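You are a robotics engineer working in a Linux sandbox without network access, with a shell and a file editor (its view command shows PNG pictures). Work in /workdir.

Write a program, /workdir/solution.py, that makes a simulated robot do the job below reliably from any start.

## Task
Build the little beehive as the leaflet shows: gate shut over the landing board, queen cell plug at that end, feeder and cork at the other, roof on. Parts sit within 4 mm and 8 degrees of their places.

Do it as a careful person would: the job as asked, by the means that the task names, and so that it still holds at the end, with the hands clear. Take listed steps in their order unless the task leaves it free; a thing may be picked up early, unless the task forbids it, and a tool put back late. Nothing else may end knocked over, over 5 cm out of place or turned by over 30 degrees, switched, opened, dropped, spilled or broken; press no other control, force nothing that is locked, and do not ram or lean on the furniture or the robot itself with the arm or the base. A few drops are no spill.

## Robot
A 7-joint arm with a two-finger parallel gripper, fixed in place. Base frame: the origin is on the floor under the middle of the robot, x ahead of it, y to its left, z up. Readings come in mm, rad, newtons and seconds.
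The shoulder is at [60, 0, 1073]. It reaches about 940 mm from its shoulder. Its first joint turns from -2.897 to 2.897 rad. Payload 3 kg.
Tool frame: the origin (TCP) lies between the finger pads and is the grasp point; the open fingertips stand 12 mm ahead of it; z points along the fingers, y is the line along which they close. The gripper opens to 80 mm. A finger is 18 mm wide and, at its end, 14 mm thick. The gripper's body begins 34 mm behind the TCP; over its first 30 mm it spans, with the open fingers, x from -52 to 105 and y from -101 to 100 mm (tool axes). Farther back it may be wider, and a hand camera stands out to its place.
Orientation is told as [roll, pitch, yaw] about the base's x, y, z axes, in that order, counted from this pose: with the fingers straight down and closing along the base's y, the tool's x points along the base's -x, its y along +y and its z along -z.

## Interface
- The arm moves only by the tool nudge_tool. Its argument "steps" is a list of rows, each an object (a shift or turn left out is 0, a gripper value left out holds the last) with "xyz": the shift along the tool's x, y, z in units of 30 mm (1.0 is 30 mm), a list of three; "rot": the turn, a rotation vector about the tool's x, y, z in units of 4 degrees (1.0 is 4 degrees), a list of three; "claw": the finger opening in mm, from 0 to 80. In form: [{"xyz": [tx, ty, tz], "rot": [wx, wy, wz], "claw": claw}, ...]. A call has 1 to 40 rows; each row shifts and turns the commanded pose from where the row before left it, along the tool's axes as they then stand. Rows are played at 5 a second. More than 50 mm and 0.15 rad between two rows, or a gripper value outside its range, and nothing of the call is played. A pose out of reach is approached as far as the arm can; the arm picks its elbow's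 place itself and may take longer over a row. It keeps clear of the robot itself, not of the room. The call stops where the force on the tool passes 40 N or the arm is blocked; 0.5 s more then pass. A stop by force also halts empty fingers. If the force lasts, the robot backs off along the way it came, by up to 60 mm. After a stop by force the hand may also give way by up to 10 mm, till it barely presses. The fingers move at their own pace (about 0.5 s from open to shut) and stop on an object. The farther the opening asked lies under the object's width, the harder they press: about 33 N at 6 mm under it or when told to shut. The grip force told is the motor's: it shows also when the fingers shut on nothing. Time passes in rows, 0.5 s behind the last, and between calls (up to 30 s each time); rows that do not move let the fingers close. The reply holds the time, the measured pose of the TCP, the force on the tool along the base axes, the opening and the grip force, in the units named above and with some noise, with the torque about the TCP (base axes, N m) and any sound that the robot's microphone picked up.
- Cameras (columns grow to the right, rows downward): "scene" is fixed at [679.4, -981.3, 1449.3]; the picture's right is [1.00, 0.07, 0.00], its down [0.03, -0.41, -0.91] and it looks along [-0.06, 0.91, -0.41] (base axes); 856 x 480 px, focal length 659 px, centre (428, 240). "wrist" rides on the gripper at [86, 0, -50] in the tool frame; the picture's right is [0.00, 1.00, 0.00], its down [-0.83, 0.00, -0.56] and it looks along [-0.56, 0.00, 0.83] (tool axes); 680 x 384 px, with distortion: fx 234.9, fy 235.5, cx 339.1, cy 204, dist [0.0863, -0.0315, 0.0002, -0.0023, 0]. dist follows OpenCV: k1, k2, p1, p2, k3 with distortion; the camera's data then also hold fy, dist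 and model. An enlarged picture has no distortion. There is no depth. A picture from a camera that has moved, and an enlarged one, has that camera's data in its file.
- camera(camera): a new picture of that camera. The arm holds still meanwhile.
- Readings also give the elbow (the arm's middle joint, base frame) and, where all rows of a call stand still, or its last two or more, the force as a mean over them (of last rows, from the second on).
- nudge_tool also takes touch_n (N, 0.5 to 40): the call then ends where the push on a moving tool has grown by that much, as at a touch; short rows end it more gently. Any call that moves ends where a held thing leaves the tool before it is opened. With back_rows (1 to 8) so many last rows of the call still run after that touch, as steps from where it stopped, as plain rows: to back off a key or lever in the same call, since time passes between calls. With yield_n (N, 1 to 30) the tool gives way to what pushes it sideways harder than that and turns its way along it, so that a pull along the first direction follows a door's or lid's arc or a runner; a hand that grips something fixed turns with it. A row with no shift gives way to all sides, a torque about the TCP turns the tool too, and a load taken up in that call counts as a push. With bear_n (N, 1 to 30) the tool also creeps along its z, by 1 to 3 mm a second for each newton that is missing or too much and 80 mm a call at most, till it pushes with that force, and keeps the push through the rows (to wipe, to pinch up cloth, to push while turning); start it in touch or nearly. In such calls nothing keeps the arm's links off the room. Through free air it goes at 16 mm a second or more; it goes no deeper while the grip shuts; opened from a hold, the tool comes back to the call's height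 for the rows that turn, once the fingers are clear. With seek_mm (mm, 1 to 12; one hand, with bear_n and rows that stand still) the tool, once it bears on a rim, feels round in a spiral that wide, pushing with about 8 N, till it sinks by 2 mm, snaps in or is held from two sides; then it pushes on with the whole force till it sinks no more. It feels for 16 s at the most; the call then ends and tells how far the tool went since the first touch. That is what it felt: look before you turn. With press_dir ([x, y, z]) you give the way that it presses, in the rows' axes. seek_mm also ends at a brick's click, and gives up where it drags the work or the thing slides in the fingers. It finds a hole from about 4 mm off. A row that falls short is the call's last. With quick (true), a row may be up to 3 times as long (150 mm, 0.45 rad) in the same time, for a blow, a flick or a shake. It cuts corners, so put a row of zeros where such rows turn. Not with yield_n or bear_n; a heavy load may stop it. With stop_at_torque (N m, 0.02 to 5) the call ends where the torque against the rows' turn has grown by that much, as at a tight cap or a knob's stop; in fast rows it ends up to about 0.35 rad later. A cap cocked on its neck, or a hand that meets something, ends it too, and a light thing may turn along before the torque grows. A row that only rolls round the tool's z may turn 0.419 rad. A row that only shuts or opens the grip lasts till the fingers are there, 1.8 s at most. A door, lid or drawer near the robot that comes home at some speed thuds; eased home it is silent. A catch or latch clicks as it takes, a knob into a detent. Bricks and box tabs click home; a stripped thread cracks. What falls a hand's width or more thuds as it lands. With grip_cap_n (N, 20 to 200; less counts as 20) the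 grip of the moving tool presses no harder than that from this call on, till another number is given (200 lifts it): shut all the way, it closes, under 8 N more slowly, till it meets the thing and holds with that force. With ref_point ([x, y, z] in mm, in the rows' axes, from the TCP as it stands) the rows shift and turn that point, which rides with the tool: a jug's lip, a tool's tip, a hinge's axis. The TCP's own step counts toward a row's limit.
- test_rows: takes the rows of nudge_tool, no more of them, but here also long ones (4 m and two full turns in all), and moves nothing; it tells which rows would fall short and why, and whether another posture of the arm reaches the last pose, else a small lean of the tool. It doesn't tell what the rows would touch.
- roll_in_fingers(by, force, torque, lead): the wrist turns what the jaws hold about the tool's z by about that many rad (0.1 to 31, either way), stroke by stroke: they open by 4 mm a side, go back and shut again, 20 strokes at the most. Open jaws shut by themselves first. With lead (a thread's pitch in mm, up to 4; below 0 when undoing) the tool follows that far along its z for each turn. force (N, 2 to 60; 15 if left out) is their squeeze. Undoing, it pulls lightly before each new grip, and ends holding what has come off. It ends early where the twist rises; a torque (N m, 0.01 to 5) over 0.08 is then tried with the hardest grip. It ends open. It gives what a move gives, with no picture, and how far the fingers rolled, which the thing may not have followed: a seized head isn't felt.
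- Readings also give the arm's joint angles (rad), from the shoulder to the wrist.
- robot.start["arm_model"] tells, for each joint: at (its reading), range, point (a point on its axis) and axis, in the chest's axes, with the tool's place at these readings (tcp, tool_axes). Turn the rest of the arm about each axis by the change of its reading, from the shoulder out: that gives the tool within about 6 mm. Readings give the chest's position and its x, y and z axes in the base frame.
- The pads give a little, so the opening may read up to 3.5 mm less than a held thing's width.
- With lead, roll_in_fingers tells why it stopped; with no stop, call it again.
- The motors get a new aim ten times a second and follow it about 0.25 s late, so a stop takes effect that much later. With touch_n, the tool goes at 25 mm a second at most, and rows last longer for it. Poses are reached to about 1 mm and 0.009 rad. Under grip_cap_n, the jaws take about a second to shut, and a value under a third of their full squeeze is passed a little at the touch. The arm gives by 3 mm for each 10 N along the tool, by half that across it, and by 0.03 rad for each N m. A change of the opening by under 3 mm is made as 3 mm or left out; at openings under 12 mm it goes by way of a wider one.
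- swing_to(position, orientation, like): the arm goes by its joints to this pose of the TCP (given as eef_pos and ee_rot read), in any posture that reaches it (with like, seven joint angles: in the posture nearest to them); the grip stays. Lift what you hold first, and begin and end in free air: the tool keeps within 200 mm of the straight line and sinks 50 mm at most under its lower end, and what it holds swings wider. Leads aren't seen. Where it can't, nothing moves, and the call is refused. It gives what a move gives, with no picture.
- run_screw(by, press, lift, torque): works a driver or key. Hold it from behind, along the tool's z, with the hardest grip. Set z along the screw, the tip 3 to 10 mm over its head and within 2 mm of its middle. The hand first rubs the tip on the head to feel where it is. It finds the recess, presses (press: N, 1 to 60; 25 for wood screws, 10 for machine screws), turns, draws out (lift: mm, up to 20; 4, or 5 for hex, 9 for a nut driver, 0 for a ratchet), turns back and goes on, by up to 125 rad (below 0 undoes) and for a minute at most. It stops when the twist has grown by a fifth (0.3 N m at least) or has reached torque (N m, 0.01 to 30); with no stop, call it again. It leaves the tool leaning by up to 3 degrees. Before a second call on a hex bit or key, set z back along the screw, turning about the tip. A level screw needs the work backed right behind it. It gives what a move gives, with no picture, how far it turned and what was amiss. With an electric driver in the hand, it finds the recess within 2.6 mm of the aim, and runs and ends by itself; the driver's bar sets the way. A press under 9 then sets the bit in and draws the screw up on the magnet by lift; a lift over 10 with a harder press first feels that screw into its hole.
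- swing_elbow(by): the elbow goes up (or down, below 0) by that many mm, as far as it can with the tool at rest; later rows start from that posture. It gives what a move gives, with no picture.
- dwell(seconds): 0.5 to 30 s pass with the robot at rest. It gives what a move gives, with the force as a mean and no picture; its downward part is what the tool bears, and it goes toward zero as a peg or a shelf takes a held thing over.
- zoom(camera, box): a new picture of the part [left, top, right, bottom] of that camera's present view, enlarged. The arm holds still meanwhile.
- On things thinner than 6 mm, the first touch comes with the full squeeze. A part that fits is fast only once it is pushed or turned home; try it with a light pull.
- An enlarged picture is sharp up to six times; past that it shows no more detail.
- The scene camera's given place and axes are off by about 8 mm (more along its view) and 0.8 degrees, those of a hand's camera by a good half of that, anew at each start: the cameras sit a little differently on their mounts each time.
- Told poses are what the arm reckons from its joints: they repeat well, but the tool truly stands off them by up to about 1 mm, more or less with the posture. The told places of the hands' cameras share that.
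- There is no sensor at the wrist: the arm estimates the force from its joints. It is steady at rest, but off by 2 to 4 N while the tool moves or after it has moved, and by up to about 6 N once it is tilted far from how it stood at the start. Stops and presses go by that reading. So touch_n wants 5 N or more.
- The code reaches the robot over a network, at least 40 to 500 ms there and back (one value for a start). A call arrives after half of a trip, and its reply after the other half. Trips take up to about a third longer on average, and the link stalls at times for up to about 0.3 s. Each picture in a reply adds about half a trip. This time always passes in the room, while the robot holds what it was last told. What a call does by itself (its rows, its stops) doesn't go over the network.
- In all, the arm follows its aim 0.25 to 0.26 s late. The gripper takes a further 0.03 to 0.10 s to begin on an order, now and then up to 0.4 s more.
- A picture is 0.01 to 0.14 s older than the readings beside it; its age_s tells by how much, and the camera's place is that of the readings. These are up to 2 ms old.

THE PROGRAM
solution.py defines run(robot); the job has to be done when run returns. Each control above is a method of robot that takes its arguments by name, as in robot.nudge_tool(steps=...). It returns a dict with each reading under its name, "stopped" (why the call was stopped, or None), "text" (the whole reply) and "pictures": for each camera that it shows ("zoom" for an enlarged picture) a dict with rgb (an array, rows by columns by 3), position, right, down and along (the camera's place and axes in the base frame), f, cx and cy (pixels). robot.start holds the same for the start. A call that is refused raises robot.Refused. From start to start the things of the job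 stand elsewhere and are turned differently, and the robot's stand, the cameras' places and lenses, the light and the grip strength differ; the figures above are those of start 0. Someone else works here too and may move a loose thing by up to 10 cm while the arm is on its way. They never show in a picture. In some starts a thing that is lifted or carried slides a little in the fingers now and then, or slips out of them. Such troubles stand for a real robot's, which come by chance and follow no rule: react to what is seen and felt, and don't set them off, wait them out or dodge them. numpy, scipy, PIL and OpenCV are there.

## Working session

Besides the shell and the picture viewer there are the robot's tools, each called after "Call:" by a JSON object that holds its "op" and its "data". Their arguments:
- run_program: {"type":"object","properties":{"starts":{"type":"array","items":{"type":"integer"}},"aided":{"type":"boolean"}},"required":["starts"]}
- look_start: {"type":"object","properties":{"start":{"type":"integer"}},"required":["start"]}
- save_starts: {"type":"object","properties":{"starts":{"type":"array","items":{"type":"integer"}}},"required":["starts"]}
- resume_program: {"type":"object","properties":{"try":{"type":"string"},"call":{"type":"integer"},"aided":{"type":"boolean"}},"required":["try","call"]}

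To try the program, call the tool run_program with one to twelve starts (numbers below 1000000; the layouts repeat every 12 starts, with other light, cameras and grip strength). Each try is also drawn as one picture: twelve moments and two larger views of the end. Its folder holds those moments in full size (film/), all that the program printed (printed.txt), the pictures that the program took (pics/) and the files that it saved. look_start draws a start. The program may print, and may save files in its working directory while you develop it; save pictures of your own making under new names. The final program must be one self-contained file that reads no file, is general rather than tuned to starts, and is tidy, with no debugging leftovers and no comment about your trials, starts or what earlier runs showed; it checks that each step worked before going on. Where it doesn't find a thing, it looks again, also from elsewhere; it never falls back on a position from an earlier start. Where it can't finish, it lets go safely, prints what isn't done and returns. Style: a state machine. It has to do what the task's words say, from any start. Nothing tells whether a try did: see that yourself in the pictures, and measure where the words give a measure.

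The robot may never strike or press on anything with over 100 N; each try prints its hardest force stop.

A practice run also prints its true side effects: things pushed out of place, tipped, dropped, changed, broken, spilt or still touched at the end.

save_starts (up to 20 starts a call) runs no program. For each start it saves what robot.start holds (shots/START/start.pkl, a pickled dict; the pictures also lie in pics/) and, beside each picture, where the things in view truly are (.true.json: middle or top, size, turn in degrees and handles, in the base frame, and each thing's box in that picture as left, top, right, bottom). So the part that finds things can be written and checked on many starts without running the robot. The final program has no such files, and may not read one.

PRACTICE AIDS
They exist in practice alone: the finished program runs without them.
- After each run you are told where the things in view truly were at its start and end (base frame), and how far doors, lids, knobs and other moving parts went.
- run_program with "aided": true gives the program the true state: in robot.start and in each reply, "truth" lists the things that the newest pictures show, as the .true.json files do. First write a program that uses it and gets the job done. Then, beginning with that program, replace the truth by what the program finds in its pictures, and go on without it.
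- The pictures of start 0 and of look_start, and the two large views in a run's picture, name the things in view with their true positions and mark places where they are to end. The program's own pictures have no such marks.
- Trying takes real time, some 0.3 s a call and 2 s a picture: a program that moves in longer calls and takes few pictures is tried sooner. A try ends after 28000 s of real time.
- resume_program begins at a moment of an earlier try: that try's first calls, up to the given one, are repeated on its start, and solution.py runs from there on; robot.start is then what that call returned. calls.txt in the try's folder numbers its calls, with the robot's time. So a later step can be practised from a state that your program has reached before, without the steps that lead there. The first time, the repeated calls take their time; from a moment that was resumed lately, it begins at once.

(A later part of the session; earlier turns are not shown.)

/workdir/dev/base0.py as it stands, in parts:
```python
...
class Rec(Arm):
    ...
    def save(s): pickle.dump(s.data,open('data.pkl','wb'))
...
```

```bash
cd /workdir && awk '/^\[200 /{on=1} on' runs/040_start161/log.txt | grep -vE "STATE|elbow|off \[" | sed 's/  */ /g' | cut -c1-170 | head -12; python3 - <<'E'
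from PIL import Image
d='/workdir/runs/040_start161/'
fs=['v190_line_gate','v194_line_gate','v198_line_gate','v202_line_gate','v211_check0_gate','v211_check1_gate']
ims=[]
for f in fs:
    im=Image.open(d+f+'.jpg');w,h=im.size
    ims.append(im.crop((w//2-250,h//2-20,w//2+250,h//2+340)) if 'line' in f else im.crop((w//2-400,h//2-288,w//2+400,h//2+288)).resize((500,360)))
m=Image.new('RGB',(1500,720))
for k,im in enumerate(ims): m.paste(im,(k%3*500,k//3*360))
m.save('/tmp/m.png')
E
```

```text
[200 656s] anchor 0.60 [481.88 374.03 -46.07]
[200 656s] line 16 miss [0.79 0.69] [-0.78 0.59 -0.6 0.25 0.25 -0.31]
[202 658s] anchor 0.57 [481.95 374.09 -46.06]
[202 658s] line 16 miss [0.36 0.27] [-0.34 0.2 0.18 -0.08 -0.08 0.19]
[203 662s] stop: stopped in row 8: the force on the tool changed by as much as was asked; the commanded pose now lies on the row's line, as far along as the tool got [1.5
[203 662s] down [0. 0. 0.] height 1.6 [1.5 1.8 2.1]
[211 675s] confirm hive 0.66 [ 0.09 -0.68 0.09]
[211 676s] measure [0.31 0.31 0.15 0.1 0.22 0.19 0.14 0.14 0.14 0.05 0.14 0.11] [-5.63 0.92 -0.46] 3.8
[211 676s] SETBACK the gate is not at its place
[233 762s] refind gate [389. 524. 784.] (np.float64(0.39), array([316., 503., 757.]), array([1. , 0.01, 0.01]))
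[243 811s] refind gate [265. 384. 763.] (np.float64(0.4), array([302., 290., 758.]), array([ 0.99, -0.12, 0. ]))
[253 866s] refind gate [530. 186. 784.] (0.38, array([467., 145., 753.]), array([ 0.9 , 0.44, -0. ]))
```

View /tmp/m.png

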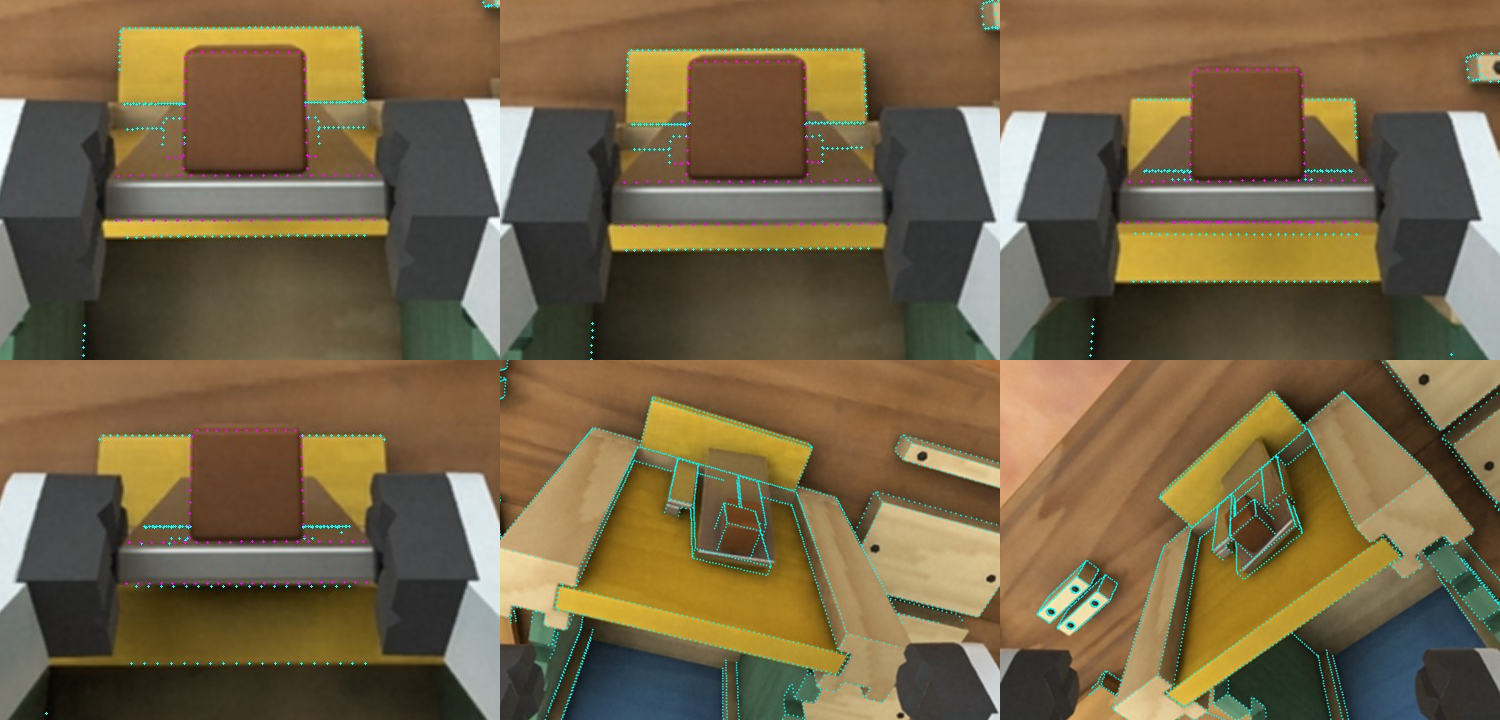

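```bash
cd /workdir; ls; wc -l src/*
```

```text
__pycache__
dev
dryall
final_034.py
final_037.py
inj
lg
lgs
mk
mkfinal
pics
runs
shots
solution.py
src
src_023
src_024
src_029
src_031
src_032
src_033
src_034
src_037
src_038
src_040
start0
   228 src/10_geometry.py
   140 src/20_parts.py
   182 src/30_arm.py
   292 src/40_vision.py
   310 src/50_search.py
   389 src/60_scene.py
   506 src/70_plan.py
   568 src/80_build.py
  2615 total
```

```bash
cd /workdir; cat src/80_build*
```

```text
# ---------------------------------------------------------------- the leaflet's steps


@dataclasses.dataclass
class Step:
    """A part and its place: on the hive, between its side walls, or on an earlier step's part.

    Where the fingers have no room at that place, the part is let go a little aside.
    """
    name: str
    kind: str
    on: str
    place: np.ndarray
    berth: dict
    aside: np.ndarray = dataclasses.field(default_factory=shift)


def foot_inward(degrees):
    """Swings the gate about its top, with its foot towards the wall."""
    return shift(z=85) @ turn("x", degrees) @ shift(z=-85)


WALL = dict(stops=(148, 132), tolerance=(0.55, 0.55))
HUNG = dict(stops=(110, 15), opening=3.4, room=-1.5, force=5)
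LOOSE = dict(tolerance=(0.7, 0.7), opening=4.4, room=-0.5, force=5)
PEG = dict(stops=(50, 14), tolerance=(0.25, 0.25), force=8, seated=6.5)
STEPS = [
    Step("first side wall", "side", "hive", shift(66, 0, FLOOR_TOP) @ turn("z", 90), WALL),
    Step("second side wall", "side", "hive", shift(-66, 0, FLOOR_TOP) @ turn("z", 90), WALL),
    Step("entrance wall", "entrance", "hive", shift(0, -74, FLOOR_TOP), WALL),
    Step("blue wall", "blue", "hive", shift(0, 74, FLOOR_TOP), WALL),
    Step("gate", "gate", "entrance wall", shift(y=-8.65),
         dict(tolerance=(0.4, 1.2), drop=True, room=0.5, force=5, slant=-0.14), shift(y=-1.2) @ foot_inward(3.7)),
    Step("first frame", "frame", "walls", shift(0, -45, 38), dict(LOOSE, stops=(100, 8)), shift(0, 14.5, 10)),
    Step("second frame", "frame", "walls", shift(0, -15, 38), HUNG),
    Step("third frame", "frame", "walls", shift(0, 15, 38), HUNG),
    Step("feeder", "feeder", "walls", shift(0, 45, 38), dict(LOOSE, stops=(95, 8), drop=True, slant=0.08),
         shift(0, -11, 17.5)),
    Step("first cover", "cover", "walls", shift(0, -29.9, 116), dict(LOOSE, stops=(55, 8), drop=True),
         shift(0, 17, 4.5)),
    Step("second cover", "cover", "walls", shift(0, 29.3, 116), dict(LOOSE, stops=(40, 8), drop=True),
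         shift(0, 0.6, 23) @ turn("x", 14)),
    Step("queen cell plug", "plug", "first cover", shift(z=16), PEG),
    Step("cork", "cork", "second cover", shift(z=16), PEG),
    Step("roof", "roof", "hive", shift(z=131), dict(stops=(45,), tolerance=(0.8, 0.8))),
]

# How parts are apt to come to rest short of their places.
HITCHES = {
    "gate": [shift(z=height) for height in (10, 20, 30, 40)],
    "first frame": [shift(0, 14.5, 10)],
    "feeder": [shift(0, -11, 10)],
    "first cover": [shift(y=17)],
    "second cover": [shift(0, y + 28 * side, 8) @ turn("x", -18 * side) @ shift(0, -28 * side, -8)
                     for y, side in ((-4, 1), (3, -1))],
    "queen cell plug": [shift(z=height) for height in (4, 9)],
    "cork": [shift(z=height) for height in (4, 9)],
}

IN_HAND = spread(1.0, 0.35, 1.0, 0.35, 1.2, 0.35)
SLID_IN_HAND = spread(6, 0.4, 6, 0.4, 8, 0.4)
SEARCH = tuple(shift(x * size, y * size) for size in (0.7, 1.3) for x, y in ((1, 0), (-1, 0), (0, 1), (0, -1)))
GATE_SEARCH = tuple(shift(x) @ foot_inward(2 * k) for k, x in enumerate((0, 0.7, -0.7, 1.3, -1.3), 1))
MOST_SETBACKS, MOST_MOVES = 8, 18


def misplacement(body, pose, goal):
    """How far the body's middle is from where the goal has it, and by how many degrees it is turned."""
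    offset = apply(inv(goal) @ pose, body.shape.middle) - body.shape.middle
    if SYMMETRY.get(body.kind) is ALL_ROUND:
        return offset, angle_between(pose[:3, 2], goal[:3, 2])
    return offset, min(apart(pose, goal @ turn("z", yaw))[1] for yaw in SYMMETRY.get(body.kind, (0, 180)))


class Builder:
    """The state machine.  Each state is a method that returns the next one."""

    def __init__(self, robot):
        self.scene = Scene(robot)
        self.arm, self.planner = self.scene.arm, Planner(self.scene)
        self.built = {}
        self.step = self.part = self.hold = self.grip = self.home = self.berth = self.once_released = None
        self.pull = self.shunt = None
        self.hand_views = []
        self.setbacks = self.moves = 0

    def run(self):
        """Whatever goes wrong in a state is told and leads to recovery, or at last to giving up."""
        state = self.survey
        while state and self.setbacks <= MOST_SETBACKS + 3:
            try:
                log("STATE", state.__name__, self.step and self.step.name)
                state = state()
            except Exception as trouble:
                log("SETBACK", __import__("traceback").format_exc() * (type(trouble) is not Setback), trouble)
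                print(f"{type(trouble).__name__}: {trouble}")
                self.setbacks += 1
                state = self.recover
        if state:
            self.give_up()

    # -- where things belong

    @property
    def hive(self):
        return self.scene.one("hive")

    def seat(self, step):
        """The body that the step's part goes onto, and the part's pose in that body's frame."""
        if step.on == "walls":
            first, second = (apply(inv(self.hive.pose) @ self.built[name].pose, 95 * UP)
                             for name in ("first side wall", "second side wall"))
            return self.hive, shift(*(first + second)[:2] / 2) @ turn("z", heading(first - second)) @ step.place
        return self.built.get(step.on, self.hive), step.place

    def berths(self):
        """Where the part may be let go.  The gate's foot is led along its wall into the rails, where it slides home."""
        step, part = self.step, self.part
        anchor, place = self.seat(step)
        upright = (part.pose[2, 2] > 0.9) if not part.held else (abs(part.pose[2, 2]) > 0.93)
        if part.kind == "gate":
            place = inv(self.hive.pose) @ anchor.pose @ place @ step.aside
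            return [Berth(self.hive, raised(place, height), (135 - height, 61 - height), search=GATE_SEARCH,
                          price=height, **step.berth) for height in (45, 46.3, 47.5)]
        if part.kind in PEGS and not upright:
            return Berth(anchor, raised(place, 4.5), (45, 24), (0.35, 0.35), drop=True, opening=6, room=1,
                         search=SEARCH).turns(range(0, 360, 15))
        return Berth(anchor, place @ step.aside, search=SEARCH, **step.berth).turns(SYMMETRY.get(part.kind, (0, 180)))

    # -- states

    def survey(self):
        self.scene.survey()
        return self.choose

    def choose(self):
        """Takes the leaflet's next step and the nearest loose part for it."""
        checkpoint(self)
        self.step = next((step for step in STEPS if step.name not in self.built), None)
        self.part, self.setbacks, self.moves = None, 0, 0
        self.planner.mishaps.clear()
        return self.locate if self.step else self.finish

    def locate(self):
        """Makes sure that a part for the step is known; one that may lie in many ways gets a close look."""
        scene, kind = self.scene, self.step.kind
        if self.part is None:
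            loose = [body for body in scene.every(kind) if body not in self.built.values()]
            if not loose:
                scene.take_stock(scene.sweep(turned=-6 if self.setbacks % 2 else 4))
                raise Setback(f"the {self.step.name} was not in sight")
            self.part = min(loose, key=self.effort)
        if kind in ("gate", *PEGS):
            self.sight(self.part, scene.views_of(self.part, None, 200, 35))
        if kind in PEGS and self.part.pose[2, 2] < -0.9:
            spun = [self.part.pose @ turn("z", yaw) for yaw in ALL_ROUND]
            costs = [min(self.planner.pick_cost(self.part, pose, hold) for hold in HOLDS[kind]) for pose in spun]
            self.part.pose = spun[np.argmin(costs)]
        return self.plan

    def effort(self, body):
        """Orders loose parts of one kind: first those that can be gripped, then the upright, then the nearer."""
        blocked = all(self.planner.pick_cost(body, body.pose, hold) == np.inf for hold in HOLDS[body.kind])
        return blocked, body.pose[2, 2] < 0.9, np.linalg.norm(body.middle - self.arm.shoulder)

    def plan(self):
        """Chooses the part's next move: a usual grip if there is one, else a drag, a rescue or a shift of the hive."""
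        planner, part, berths = self.planner, self.part, self.berths()
        self.count_move()
        route = planner.route(part, berths)
        if route:
            self.once_released = self.check if route[1].anchor else self.locate
        else:
            servable = functools.partial(planner.servable, part, berths)
            self.shunt = None if servable() else planner.haul(servable)
            if self.shunt:
                return self.haul
            self.pull = planner.pull(part, berths)
            if part.kind in PEGS or not (self.pull or part.kind in WALLS):
                route, self.once_released = planner.rescue(part), self.recover
                log("  RESCUE", route and route[0].width)
        if route:
            self.hold, self.berth = route
            log("  route hold", six(self.hold.approach), "tool polar", self.arm.polar(self.part.pose @ self.hold.approach),
                "berth", self.berth.anchor and self.berth.anchor.kind, self.arm.polar(self.berth.pose @ self.hold.pose))
            return self.grasp
        if self.pull:
            return self.drag
        if part not in self.hive.riders and not planner.picks(part, HOLDS[part.kind]):
            self.shunt = planner.haul(lambda: bool(planner.picks(part, HOLDS[part.kind])))
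        if not self.shunt:
            raise Setback(f"there is no grip on the {self.step.name}")
        return self.haul

    def count_move(self):
        self.moves += 1
        if self.moves > MOST_MOVES:
            raise Setback(f"the {self.step.name} does not get to its place")

    def sight(self, body, views, distance=3, angle=3):
        """Fits a resting body to new pictures, as it rested before or as it may have tilted."""
        before, lean = body.pose, LEANS.get(body.kind, 0.1)
        if body.kind not in RACKED:
            body.put(self.scene.rested(body))
        fit_either(body, views, self.scene.bodies, spread(distance, distance, 0.4, *[min(lean, 0.7)] * 2, angle),
                   spread(distance, distance, 2.5, *[max(lean, 2)] * 2, angle), 0.18)
        merit = merit_of(body, views, self.scene.bodies)
        log("  sight", body.kind, round(merit, 2), six(inv(before) @ body.pose))
        overlay(views[-1], self.scene.bodies, "sight_" + body.kind)
        if merit < (FOUND - 0.12 if body.kind in PEGS and len(views) == 1 else FOUND):
            body.put(before)
            body.lost = True
            raise Setback(f"the {body.kind} is not where it was")
        sunk = self.scene.table - apply(body.pose, body.shape.points)[:, 2].min()
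        if body.kind in PEGS and body.pose[2, 2] > 0.98:
            sunk = self.scene.rested(body)[2, 3] - body.pose[2, 3]
        body.put(raised(body.pose, max(0, sunk)))

    def grasp(self):
        """Looks at the part once more from just above it, grips it and lifts it."""
        scene, arm, part, hold = self.scene, self.arm, self.part, self.hold
        arm.fingers(hold.opening)
        scene.travel(standoff(part.pose @ hold.approach))
        for _ in range(3):
            before = part.pose
            self.sight(part, [scene.shoot(part)])
            if max(apart(before, part.pose)) < 3:
                break
            if self.planner.pick_cost(part, part.pose, hold) == np.inf:
                return self.plan
            arm.go(standoff(part.pose @ hold.approach), rest=1)
        tool = part.pose @ hold.approach
        arm.go(standoff(tool, 28))
        if not arm.feel(tool, 8, 25):
            arm.move(standoff(tool))
            self.planner.mishaps[hold] += 1
            raise Setback(f"the fingers met something at the {self.step.name}")
        arm.fingers(0)
        log("  gap", arm.gap, "squeeze", arm.squeeze)
        if arm.squeeze < 5 or not -4.5 < arm.gap - hold.width < 2.5:
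            arm.fingers(hold.opening)
            arm.move(standoff(tool))
            self.planner.mishaps[hold] += 1
            raise Setback(f"the fingers missed the {self.step.name}")
        if part in self.hive.riders:
            self.hive.riders.remove(part)
        else:
            self.home = Berth(None, part.pose, (35,), (0.7, 0.7), opening=hold.opening - hold.width, room=1, force=5)
        self.grip = part.pose = inv(hold.pose)
        self.hand_views = []
        part.held = True
        aside = self.planner.way_out(tool)
        if aside.any():
            log("  way out", aside)
            arm.feel(shift(*aside + 2 * UP) @ tool, 8)
        arm.go(raised(arm.aim, 35), speed=60, rest=1)
        self.still_held()
        self.sight_in_hand(scene.shoot(part, margin=30))
        part.pose, self.hand_views = self.grip, []
        return self.carry

    def still_held(self):
        if self.arm.gap < max(self.hold.width - 6, 1.5):
            self.part.pose, self.part.held = self.arm.pose @ self.part.pose, False
            raise Setback(f"the {self.step.name} slipped out of the fingers")

    def tool_for(self, height, offset=np.eye(4)):
        return self.berth.over(height) @ offset @ inv(self.part.pose)

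    def carry(self):
        """Takes the part over its berth; it comes down to the hive only if that is still in its place."""
        scene, tool = self.scene, self.tool_for(self.berth.stops[0])
        self.still_held()
        if self.berth.anchor and self.part.kind != "roof":
            scene.travel(self.arm.within_reach(scene.lifted(tool, CRUISE - 6), 4))
            self.still_held()
            scene.confirm(self.hive, [scene.shoot(self.hive)])
        scene.travel(self.tool_for(self.berth.stops[0]))
        return self.insert

    def sight_in_hand(self, view):
        """Fits the held part to the picture, as it was gripped or as it may have slid since."""
        part, bodies = self.part, self.scene.bodies
        part.pose = self.grip
        if fit_either(part, [view], bodies, IN_HAND, SLID_IN_HAND):
            log("  SLID")
            self.grip, self.hand_views = part.pose, []
        if part.kind not in PEGS and edge_share(part, [view], bodies) < 0.42:
            self.find_swung(view)
        self.hand_views = self.hand_views[:2] + [view]
        settle({part: IN_HAND}, self.hand_views, bodies)
        log("  in hand %.2f" % edge_share(part, [view], bodies), six(part.pose @ self.hold.pose))

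    def find_swung(self, view):
        """Finds a held part that has swung far round in the fingers; it is a setback if its berth no longer suits."""
        part, hold, found = self.part, self.hold, [(FOUND, self.part.pose)]
        pads = [(-7, 0, FINGERTIP - 2), (7, 0, FINGERTIP - 2), (0, 0, 0)]
        for angle, depth in itertools.product(range(-90, 91, 10), (0, 10, 20)):
            part.pose = turn("y", angle) @ shift(z=depth) @ inv(hold.pose)
            share = fit(part, [view], self.scene.bodies, SLID_IN_HAND)
            if part.shape.distance(apply(inv(part.pose), pads)).min() < hold.width / 2:
                found.append((share, part.pose))
        self.grip = part.pose = max(found, key=lambda pair: pair[0])[1]
        self.hand_views = []
        log("  SWUNG", round(max(share for share, _ in found), 2), six(part.pose @ hold.pose))
        swung = Hold(inv(part.pose), hold.width, hold.width)
        if len(found) > 1 and self.planner.place_cost(part, self.berth, swung) == np.inf:
            raise Setback(f"the {self.step.name} has swung round in the fingers")

    def line_up(self, height, offset=np.eye(4)):
        """Brings the held part over its berth, by pictures that show both."""
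        scene, part, berth = self.scene, self.part, self.berth
        for share in (1, 0.8, 0.6, 0.6, 0.6):
            goal = blend(self.arm.aim, self.tool_for(height, offset), share)
            guard = dict(touch_n=15) if goal[2, 3] < self.arm.aim[2, 3] - 10 else {}
            self.arm.go(goal, speed=25 if guard else 90, rest=1, **guard)
            self.still_held()
            mouth = Body(part.kind, raised(berth.pose, berth.stops[-1] - 10))
            view = scene.shoot(part, mouth, margin=30)
            last = height == berth.stops[-1]
            if not (last and berth.anchor and part.kind == "gate"):
                self.sight_in_hand(view)
            if berth.anchor and part.kind != "roof" and view.pose[2, 3] > berth.pose[2, 3] + 15:
                fit(berth.anchor, [view], scene.bodies, on_table(1.5, 0.7))
                log("  anchor %.2f" % edge_share(berth.anchor, [view], scene.bodies), six(berth.anchor.pose)[[0, 1, 5]])
            error = inv(self.tool_for(height, offset) @ part.pose) @ view.tool @ part.pose
            points = part.shape.points
            if berth.anchor:
                points = points[points[:, 2] < part.shape.low[2] + 5]
            miss = abs(apply(error, points) - points)[:, :2].max(0)
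            log("  line", round(height), "miss", miss, six(error))
            overlay(view, scene.bodies, "line_" + part.kind)
            if (miss < np.minimum(np.multiply(berth.tolerance, 1 if last else 4), 2)).all():
                return

    def insert(self):
        """Lines the part up and feels its way down; where it catches, tries again a little to the side."""
        arm, berth = self.arm, self.berth
        for height in berth.stops[:-1]:
            self.line_up(height)
        for offset in (np.eye(4), *berth.search):
            self.line_up(berth.stops[-1], offset)
            start = arm.aim
            end = raised(start, self.tool_for(0 if berth.drop else -3)[2, 3] - start[2, 3])
            for force in (berth.force, berth.force + 5):
                arm.feel(end, force, 25)
                self.still_held()
                height = arm.pose[2, 3] - self.tool_for(0)[2, 3]
                log("  down", six(offset)[[0, 1, 3]], "height %.1f" % height, FORCE[0])
                if height < berth.seated:
                    return self.release
                if height > berth.stops[-1] - 8:
                    break
            arm.go(start, speed=60)
        if berth.anchor:
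            self.planner.mishaps[self.hold] += 1
        else:
            self.planner.uneven.append(berth.pose)
        raise Setback(f"the {self.step.name} does not go in")

    def release(self):
        arm, part, berth = self.arm, self.part, self.berth
        arm.fingers(self.hold.width + berth.opening)
        part.pose, part.held = berth.pose @ berth.sway, False
        if berth.anchor:
            self.hive.riders.append(part)
        arm.go(raised(arm.aim, 25), speed=50)
        arm.go(self.arm.within_reach(raised(arm.aim, 45), 4), rest=1)
        return self.once_released

    def measure(self):
        """Looks at the part on the hive from two sides; tells how far it is from its place."""
        scene, part = self.scene, self.part
        released = inv(self.hive.pose) @ part.pose
        anchor, place = self.seat(self.step)
        part.pose = anchor.pose @ place
        small = part.shape.radius < 40
        views = scene.views_of(part, None, 200 if small else 240, 75 if small else 55, 8)
        scene.confirm(self.hive, views)
        anchor, place = self.seat(self.step)
        goal, results = anchor.pose @ place, []
        for guess in (goal, self.hive.pose @ released, *(goal @ hitch for hitch in HITCHES.get(self.step.name, ()))):
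            for doubt, handicap in ((spread(1.5, 1.5, 1.5, 0.3, 0.3, 1), 0), (spread(2, 2, 3, 3, 3, 2), 0.07)):
                part.pose = guess
                fit(part, views, scene.bodies, doubt)
                overlap = -1.5 - separation(part.shape, part.pose, self.hive.shape, self.hive.pose, -1.5)
                merit = merit_of(part, views, scene.bodies) + 0.03 * (guess is goal) - handicap - 0.15 * overlap
                results.append((merit, part.pose))
        merit, part.pose = max(results, key=lambda result: result[0])
        offset, angle = misplacement(part, part.pose, goal)
        log("  measure", np.round([m for m, _ in results], 2), offset, round(angle, 1))
        overlay(views[0], scene.bodies, "check0_" + part.kind)
        overlay(views[-1], scene.bodies, "check1_" + part.kind)
        if merit < 0.5:
            self.hive.riders.remove(part)
            raise Setback(f"the {self.step.name} is not at its place")
        return offset, angle

    def check(self):
        """Accepts the step, or chooses how to set the part right."""
        offset, angle = self.measure()
        leeway = 1.25 if self.moves > 2 else 1
        if np.linalg.norm([*offset[:2], max(offset[2], 0)]) < 2.9 * leeway and angle < 5 * leeway:
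            self.built[self.step.name] = self.part
            return self.choose
        self.count_move()
        if self.step.on == "walls" and np.linalg.norm(offset) < 30:
            sticks_out = abs(offset[0]) > max(2, *abs(offset[1:])) and self.part.kind != "cover"
            return self.centre if sticks_out else self.shove
        if np.linalg.norm(offset[:2]) < 4 and angle < 8 and self.part.kind in ("gate", *PEGS):
            return self.press
        return self.locate

    def push(self, goal, start, end, tips, opening):
        """Lowers the fingertips to the height at the start and pushes on to the end, both in the goal's frame."""
        scene, arm = self.scene, self.arm
        spots = start, end, end + 4 * unit(start - end)
        tools = [[goal @ shift(*spot, tips + FINGERTIP) @ turn("z", yaw) @ DOWN for spot in spots] for yaw in ACROSS]
        start, end, back = min(tools, key=lambda poses: self.planner.strain(poses[0]))
        arm.fingers(opening)
        scene.travel(raised(start, 50))
        if scene.confirm(self.hive, [scene.shoot(self.hive)]):
            return self.check
        arm.go(raised(start, 22))
        if arm.feel(start, 6, 25):
            arm.feel(end, 10, 12)
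            log("  shoved", FORCE[0], six(inv(end) @ arm.pose))
            arm.move(back, speed=30)
        arm.go(raised(arm.aim, 60))
        return self.check

    def shove(self):
        """Pushes a part along the side walls, with the sides of the open fingers, until it is home."""
        part, (anchor, place) = self.part, self.seat(self.step)
        relative = inv(anchor.pose @ place) @ part.pose
        points, way = apply(relative, part.shape.cloud), -np.sign(apply(relative, part.shape.middle)[1])
        tips = (135.5 if self.step.name == "second cover" else 126) - place[2, 3]
        points = points[(points[:, 2] > tips) & (abs(points[:, 0]) < 45)]
        if not len(points):
            return self.locate
        start, end = (points[:, 1] * way).min() - 13, (part.shape.points[:, 1] * way).min() - 8.3
        return self.push(anchor.pose @ place, np.array([0, way * start]), np.array([0, way * end]), tips, 44)

    def centre(self):
        """Pushes a hanging part, by the ear that sticks out of the side wall, to the hive's middle."""
        anchor, place = self.seat(self.step)
        offset = apply(inv(anchor.pose @ place) @ self.part.pose, self.part.shape.middle)[0]
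        end = np.array([np.sign(offset) * 86.0, 0])
        return self.push(anchor.pose @ place, end + (offset + 4 * np.sign(offset), 0), end, 76, 0)

    def press(self):
        """Presses a part home with the shut fingers."""
        scene, arm, part = self.scene, self.arm, self.part
        anchor, place = self.seat(self.step)
        top = 0, -11 if part.kind == "gate" else 0, part.shape.high[2]
        point, end = apply(part.pose, top), apply(anchor.pose @ place, top)
        yaws = ACROSS if part.kind == "gate" else ALL_ROUND
        tools = [shift(*point + FINGERTIP * UP) @ turn("z", heading(self.hive.pose[:3, 0]) + yaw) @ DOWN
                 for yaw in yaws]
        rooms = [scene.room_for(hand_shape(0), raised(pose, -8), [part]) for pose in tools]
        tool = tools[np.argmin([self.planner.strain(pose) - room / 5 for pose, room in zip(tools, rooms)])]
        arm.fingers(0)
        scene.travel(raised(tool, 45))
        arm.go(raised(tool, 6))
        arm.feel(raised(tool, end[2] - point[2] - 12), 10 if part.kind == "gate" else min(15 + 8 * self.moves, 39), 15)
        log("  pressed", FORCE[0], six(inv(tool) @ arm.pose))
        arm.go(raised(tool, 60))
        return self.check

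    def drag(self):
        """Draws the part, if it is out of reach or hemmed in, or else a neighbour over the table by its top."""
        scene, arm, (part, tool, stroke) = self.scene, self.arm, self.pull
        log("  drag", part.kind, arm.polar(tool), stroke)
        arm.fingers(0)
        scene.travel(standoff(tool, 40))
        before = part.pose
        self.sight(part, [scene.shoot(part)])
        if max(apart(before, part.pose)) > 8:
            return self.plan
        arm.go(raised(tool, 8))
        arm.move(raised(tool, -10), speed=4, touch_n=6)
        arm.move(raised(arm.aim, -1.5), speed=2.5)
        down, touched = (inv(arm.aim)[:3, :3] @ -UP).tolist(), arm.pose
        way = [arm.aim] * 4 + divide(arm.aim, [shift(*stroke) @ arm.aim], 6)
        arm.follow(way, bear_n=7 if part.kind in PEGS else 10, press_dir=down)
        arm.aim, stroke = arm.pose, (arm.pose - touched)[:3, 3] * (1, 1, 0)
        arm.move(raised(arm.aim, 20))
        arm.move(standoff(arm.aim, 50))
        part.pose = shift(*stroke * (0.5 if part.kind in PEGS else 0.85)) @ part.pose
        self.sight(part, scene.views_of(part, (0,), 240, 40), 10, 5)
        log("  dragged", (part.pose - before)[:3, 3], six(inv(before) @ part.pose)[3:])
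        return self.plan

    def haul(self):
        """Slides the hive, if it is out of reach or in the way, over the table by one of its posts."""
        scene, arm, hive, (hold, stroke) = self.scene, self.arm, self.hive, self.shunt
        log("  haul", six(hold.pose), stroke)
        arm.fingers(hold.opening)
        scene.travel(standoff(hive.pose @ hold.pose))
        if scene.confirm(hive, [scene.shoot(hive)]):
            return self.plan
        tool = hive.pose @ hold.pose
        arm.go(standoff(tool, 28))
        if arm.feel(tool, 8, 25):
            arm.fingers(0)
            arm.move(shift(*stroke + UP) @ tool, speed=15, touch_n=25)
            log("  hauled", arm.gap, FORCE[0], (arm.pose - tool)[:3, 3])
            arm.fingers(hold.opening)
            hive.put(shift(*(arm.pose - tool)[:2, 3]) @ hive.pose)
        arm.go(raised(arm.aim, 70), speed=60)
        scene.confirm(hive, scene.views_of(hive, (-40, 40), 280))
        return self.locate

    def recover(self):
        """Sets a held part down, gets the hand clear and finds the hive and the part anew."""
        scene, arm, part = self.scene, self.arm, self.part
        if scene.load:
            self.still_held()
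            arm.move(arm.within_reach(scene.lifted(arm.aim, CRUISE), 4), speed=60)
            self.berth, self.once_released = self.planner.refuge(part, self.hold.width, self.home), self.recover
            return self.carry if self.berth else self.put_back
        arm.move(arm.within_reach(scene.lifted(arm.aim, CRUISE), 4), speed=100)
        if self.setbacks > MOST_SETBACKS:
            return self.give_up
        if abs(arm.joints[2]) > 1:
            arm.move(scene.lifted(arm.aim, CRUISE + 170))
            arm.untwine()
        if not self.step:
            return self.survey
        if fit(self.hive, scene.views_of(self.hive, (0,), 300), scene.bodies, on_table(3, 1.5)) < STILL_THERE:
            scene.refind(self.hive)
        if part in self.hive.riders:
            return self.check
        for body in [body for body in scene.bodies if body.lost] or [part] * bool(part):
            scene.refind(body)
            log("  refound", body.kind, body.middle.round(), "up", body.pose[2, :3])
        self.part = None
        return self.locate

    def put_back(self):
        """Takes a part that sits askew in the fingers back to where it came from."""
        self.scene.travel(self.arm.within_reach(self.scene.lifted(self.home.pose @ self.hold.pose, 80), 4))
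        self.let_go()
        return self.recover

    def let_go(self):
        """Lowers the held part until it touches and opens the fingers there."""
        arm, part = self.arm, self.part
        arm.feel(raised(arm.aim, -self.scene.lowest(arm.aim) - 3), 5, 25)
        arm.fingers(self.hold.width + 10)
        part.pose, part.held = arm.pose @ part.pose, False

    def finish(self):
        self.arm.move(self.arm.within_reach(self.scene.lifted(self.arm.aim, CRUISE + 80)))
        print("The hive is built.")

    def give_up(self):
        """Gets the hand free and tells what is not done."""
        with contextlib.suppress(self.arm.robot.Refused):
            if self.scene.load:
                self.let_go()
            self.arm.move(raised(self.arm.aim, 100), speed=60)
        print("Not done:", ", ".join(step.name for step in STEPS if step.name not in self.built))


def run(robot):
    Builder(robot).run()
```

```bash
cd /workdir; grep -n "gate" src/20_parts.py src/70_plan.py src/60_scene.py src/50_search.py; grep -n -A60 "STATE locate gate" runs/040_start161/log.txt | cut -c1-200 | head -90
```

```text
src/20_parts.py:81:    "gate": Shape([box(35.9, 5, (0, 89.8)), box(15.8, (-17.6, -2.5), (68, 87.7), "teak")], "metal", spacing=1.5),
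src/20_parts.py:107:STANCES.update(gate=laid("gate", "x", 77.5), plug=laid("plug", "x", 90), cork=laid("cork", "x", 90),
src/20_parts.py:110:RESTS["gate"] += [laid("gate", "x", 100), laid("gate", "x", -90), np.eye(4),
src/20_parts.py:111:                  *(laid("gate", "x", 90, 57 * a) for a in SIGNS)]
src/20_parts.py:116:USUAL_RESTS = {"gate": 4, "wall rack": 0, "frame rack": 0}
src/20_parts.py:118:LEANS = {"gate": 3, "plug": 0.3, "cork": 0.3, "leaflet": 1, "side": 0.5, "entrance": 0.5, "blue": 0.5, "frame": 0.5}
src/70_plan.py:79:def gate_holds():
src/70_plan.py:89:        lift = max(2, (1.8 + lowest_corner(lean)[1] - apply(STANCES["gate"], [0, 0, along])[2]) / STANCES["gate"][2, 1])
src/70_plan.py:148:    "gate": gate_holds(),
src/70_plan.py:161:SYMMETRY = {"entrance": (0,), "gate": (0,), "plug": ALL_ROUND, "cork": ALL_ROUND}
src/70_plan.py:270:        if part.kind == "gate" and pose[2, 1] < -0.5:
src/70_plan.py:271:            for slot in filter(self.even, itertools.chain(*map(gate_slots, scene.every("wall rack")))):
src/70_plan.py:272:                place = slot @ shift(y=-2.8) @ laid("gate", "x", -17)
src/70_plan.py:275:        stances, shelves = [STANCES[part.kind]], GATE_SHELVES if part.kind == "gate" else []
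src/70_plan.py:279:        foot_up = part.kind == "gate" and (pose[2, 1] < -0.5 or pose[2, 1] > 0.5 and pose[2, 2] < 0.1)
src/70_plan.py:289:                on_knob = part.kind == "gate" and stance[2, 1] > 0.999
src/70_plan.py:457:        elif part.kind == "gate" and abs(part.pose[2, 0]) > 0.4:
src/60_scene.py:14:             {"stand": 1, "gate": 1, "plug": 1, "cork": 1})
src/60_scene.py:303:        for body in [body for kind in ("block", "gate", "cover", "blue") for body in self.every(kind)]:
src/60_scene.py:367:        self.outposts = [body.middle[:2] for body in self.bodies if body.kind not in ("easel", "gate", "plug")]
src/60_scene.py:370:                          for body in self.bodies if body.kind not in ("gate", "plug")])
src/60_scene.py:385:            if body.kind in ("feeder", "gate", *SMALL, *RACKS):
src/50_search.py:226:def gate_slots(rack):
src/50_search.py:227:    """The side walls' slots in their rack, either way round; the gate can be stood up in them."""
src/50_search.py:236:        if {other.kind, kind} == {"gate", "stand"} and other.pose[2, 2] > 0.9:
src/50_search.py:238:        if (other.kind, kind) == ("wall rack", "gate"):
src/50_search.py:239:            yield from (slot @ GATE_IN_SLOT for slot in gate_slots(other))
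src/50_search.py:245:            if kind in ("gate", *PEGS):
src/50_search.py:262:            on_easel = any(gap < 12 for other, gap in gaps.items() if other.kind == "easel" and kind == "gate")
132:[143 557s] STATE locate gate
133-[148 564s]   sight gate 1.16 [ 0.29 -0.92 -0.   -0.1   0.21 -1.31]
134-[148 564s] STATE plan gate
135-[149 572s]   route hold [  0.     2.    45.    78.39 -78.39  62.91] tool polar [ 21.36 565.3  754.34  -0.02  -0.   183.08] berth None [ 24.06 709.66 753.9    0.    -0.    35.94]
136-[149 572s] STATE grasp gate
137-[151 573s]   elbow [ 0.1   0.47  0.27  2.16 -0.27  0.54 -3.  ] [ 13. -36.  -2.]
138-[152 574s]   elbow [ 0.1   0.47  0.27  2.16 -0.27  0.54 -3.  ] [ 14. -36.  -2.]
139-[153 575s]   sight gate 1.2 [-0.14 -1.88 -0.68 -0.38  0.01  1.33]
140-[156 580s]   gap 35.3 squeeze 27.8
141-[158 583s]   in hand 0.81 [-1.32 -0.16  1.25 -0.83  0.11 -0.09]
142-[158 583s] STATE carry gate
143-[159 592s] STATE insert gate
144-[161 594s]   in hand 0.83 [-0.84 -0.05  1.96 -0.34 -1.96 -0.05]
145-[161 594s]   line 25 miss [1.07 2.81] [-1.07  0.51 -1.08  2.09  0.13 -0.18]
146-[163 597s]   in hand 0.81 [-0.8  -0.06  1.94 -0.36 -1.94 -0.03]
147-[163 597s]   line 25 miss [0.2  0.58] [0.07 0.27 0.45 0.52 0.07 0.11]
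148-[164 601s]   stop: stopped in row 10: the force on the tool changed by as much as was asked; the commanded pose now lies on the row's line, as far along as the tool got [1.3 0.3 1.5]
149-[164 601s]   off [ 24.   708.69 752.86  -0.02   0.02  36.05] [-0.34  0.1  -2.85  0.07  0.07 -0.06] [ 86.  61. 154.] [ 0.45  0.94 -0.04  1.46  0.01  0.76 -0.62]
150-[164 601s]   down [0. 0. 0.] height -0.2 [1.3 0.3 1.5]
151-[164 601s] STATE release gate
152:[167 604s] STATE locate gate
153-[172 610s]   sight gate 1.16 [-0.06 -1.74  0.06 -0.39  0.2  -0.35]
154-[172 610s] STATE plan gate
155-[173 611s]   route hold [  0.     0.66  93.09  96.85 -96.85  46.2 ] tool polar [ 21.67 671.92 763.7    0.29  -0.35  38.36] berth hive [ 41.11 479.37 901.39  -0.04   0.83   2.71]
156-[173 611s] STATE grasp gate
157-[176 614s]   elbow [ 0.01  0.63  0.36  2.    0.47  0.25 -1.22] [ 17. -51.  -5.]
158-[177 615s]   elbow [ 0.01  0.63  0.36  2.    0.47  0.25 -1.22] [ 16. -51.  -5.]
159-[178 616s]   sight gate 1.0 [ 0.09 -1.87 -0.16  0.1  -0.27  0.28]
160-[181 621s]   gap 35.3 squeeze 28.6
161-[183 624s]   in hand 0.87 [ 1.6  -0.2  -0.27 -0.09  0.28 -0.02]
162-[183 624s] STATE carry gate
163-[186 632s]   confirm hive 0.77 [-0.    1.08 -0.01]
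164-[188 635s] STATE insert gate
165-[190 638s]   in hand 0.72 [ 1.13 -0.1   0.17  0.12 -2.91  0.11]
166-[190 638s]   anchor 0.77 [481.83 374.04 -46.05]
167-[190 638s]   line 90 miss [0.05 4.07] [-0.04  4.    1.03  2.85  0.01 -0.23]
168-[192 641s]   in hand 0.72 [ 2.31 -0.13  0.04  0.08 -0.93  0.12]
169-[192 641s]   anchor 0.72 [481.95 373.94 -46.07]
170-[192 641s]   line 90 miss [0.4  3.51] [ 0.39 -3.43  1.91 -1.41 -0.2   0.25]
171-[194 644s]   in hand 0.70 [ 1.17 -0.13  0.13 -0.02 -2.85 -0.32]
172-[194 644s]   anchor 0.73 [482.04 373.96 -46.06]
173-[194 644s]   line 90 miss [0.06 2.51] [ 0.04  2.49 -0.78  1.22  0.19 -0.08]
174-[196 647s]   SLID
175-[196 647s]   in hand 0.84 [ 3.37 -0.06 -0.09  0.26 -8.67  0.42]
176-[196 647s]   anchor 0.67 [481.91 374.05 -46.06]
177-[196 647s]   line 90 miss [1.24 9.86] [ 1.23  9.75  2.37  6.35 -0.59 -0.3 ]
178-[198 650s]   in hand 0.84 [ 3.09 -0.08 -0.64  0.22 -8.29  0.18]
179-[198 650s]   anchor 0.68 [482.25 373.89 -46.09]
180-[198 650s]   line 90 miss [0.37 3.66] [-0.36  3.58  0.84  2.16 -0.02  0.25]
181-[200 656s]   anchor 0.60 [481.88 374.03 -46.07]
182-[200 656s]   line 16 miss [0.79 0.69] [-0.78  0.59 -0.6   0.25  0.25 -0.31]
183-[202 658s]   anchor 0.57 [481.95 374.09 -46.06]
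184-[202 658s]   line 16 miss [0.36 0.27] [-0.34  0.2   0.18 -0.08 -0.08  0.19]
185-[203 662s]   stop: stopped in row 8: the force on the tool changed by as much as was asked; the commanded pose now lies on the row's line, as far along as the tool got [1.5 1.8 2.1]
186-[203 662s]   off [ 41.21 481.91 898.34  -0.04   0.97   2.84] [ 1.66  0.21 -0.32  0.14  0.01 -0.01] [116. 123. 121.] [ 0.53  0.67  0.25  1.62 -0.13  1.85  0.07]
187-[203 662s]   down [0. 0. 0.] height 1.6 [1.5 1.8 2.1]
188-[203 662s] STATE release gate
189-[206 667s] STATE check gate
190-[211 675s]   confirm hive 0.66 [ 0.09 -0.68  0.09]
191-[211 676s]   measure [0.31 0.31 0.15 0.1  0.22 0.19 0.14 0.14 0.14 0.05 0.14 0.11] [-5.63  0.92 -0.46] 3.8
192-[211 676s] SETBACK  the gate is not at its place
193-[211 676s] STATE recover gate
194-[226 728s]   elbow [ 0.63  0.53  0.44  1.78 -0.24  1.1   0.16] [ 44. -28.  -6.]
195-[227 729s]   elbow [ 0.88  0.49  0.14  1.78 -0.08  1.08  0.05] [14. -8. -0.]
196-[231 735s]   elbow [ 0.43  0.43  0.58  2.07 -0.51  0.55 -2.61] [ 58. -37.  -9.]
197-[232 736s]   elbow [ 0.63  0.39  0.38  2.08 -0.35  0.51 -2.71] [ 36. -23.  -4.]
198-[233 762s]   refind gate [389. 524. 784.] (np.float64(0.39), array([316., 503., 757.]), array([1.  , 0.01, 0.01]))
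199-[243 811s]   refind gate [265. 384. 763.] (np.float64(0.4), array([302., 290., 758.]), array([ 0.99, -0.12,  0.  ]))
200-[253 866s]   refind gate [530. 186. 784.] (0.38, array([467., 145., 753.]), array([ 0.9 ,  0.44, -0.  ]))
201-[259 884s]   elbow [ 0.12 -0.22  0.65  2.04  0.11  1.54 -0.11] [-29.  30.  -2.]
202-[260 885s]   elbow [ 0.12 -0.22  0.65  2.05  0.11  1.54 -0.11] [-30.  30.  -2.]
203-[262 887s]   elbow [ 0.29 -0.26  0.8   2.04  0.15  1.54 -0.14] [-51.  25.  -5.]
204-[263 888s]   elbow [ 0.86 -0.18  0.29  2.04  0.05  1.53 -0.04] [-14.   6.  -0.]
205-[282 965s]   elbow [-0.02  0.74  0.43  1.5  -0.45  0.79 -2.72] [ 18. -54.  -9.]
206-[283 966s]   elbow [ 0.1   0.7   0.26  1.5  -0.29  0.76 -2.79] [ 11. -33.  -3.]
207-[284 999s]   refind gate [771. 229. 795.] (np.float64(0.44), array([806., 194., 785.]), array([0.98, 0.18, 0.  ]))
208-[294 1077s]   refind gate [817. 153. 776.] (np.float64(0.47), array([806., 200., 786.]), array([ 1.  ,  0.06, -0.  ]))
209-[302 1102s]   elbow [ 0.57  0.58  0.46  1.75 -0.45  0.69 -2.68] [ 50. -33.  -9.]
210-[303 1103s]   elbow [ 0.76  0.54  0.25  1.77 -0.27  0.65 -2.78] [ 26. -17.  -2.]
211-[304 1145s]   refind gate [451. 575. 798.] (np.float64(0.49), array([477., 584., 778.]), array([ 0.99, -0.12, -0.01]))
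212-[304 1145s] SETBACK  the gate is not in sight
--
351:[874 3367s] STATE locate gate
352-[879 3383s]   sight gate 0.7 [ 3.5   8.71  3.19  1.09  0.09 -1.67]
353-[879 3383s] STATE plan gate
354-[879 3384s] STATE drag gate
355-[879 3384s]   drag gate [ 52.34 753.1  801.9   -0.07  -0.12   1.7 ] [-21.7  -23.52  -0.  ]
356-[882 3387s]   sight gate 1.02 [ 9.1  -8.76  1.32 -3.26 -7.94  4.72]
357-[882 3387s] STATE plan gate
358-[882 3388s] STATE drag gate
```

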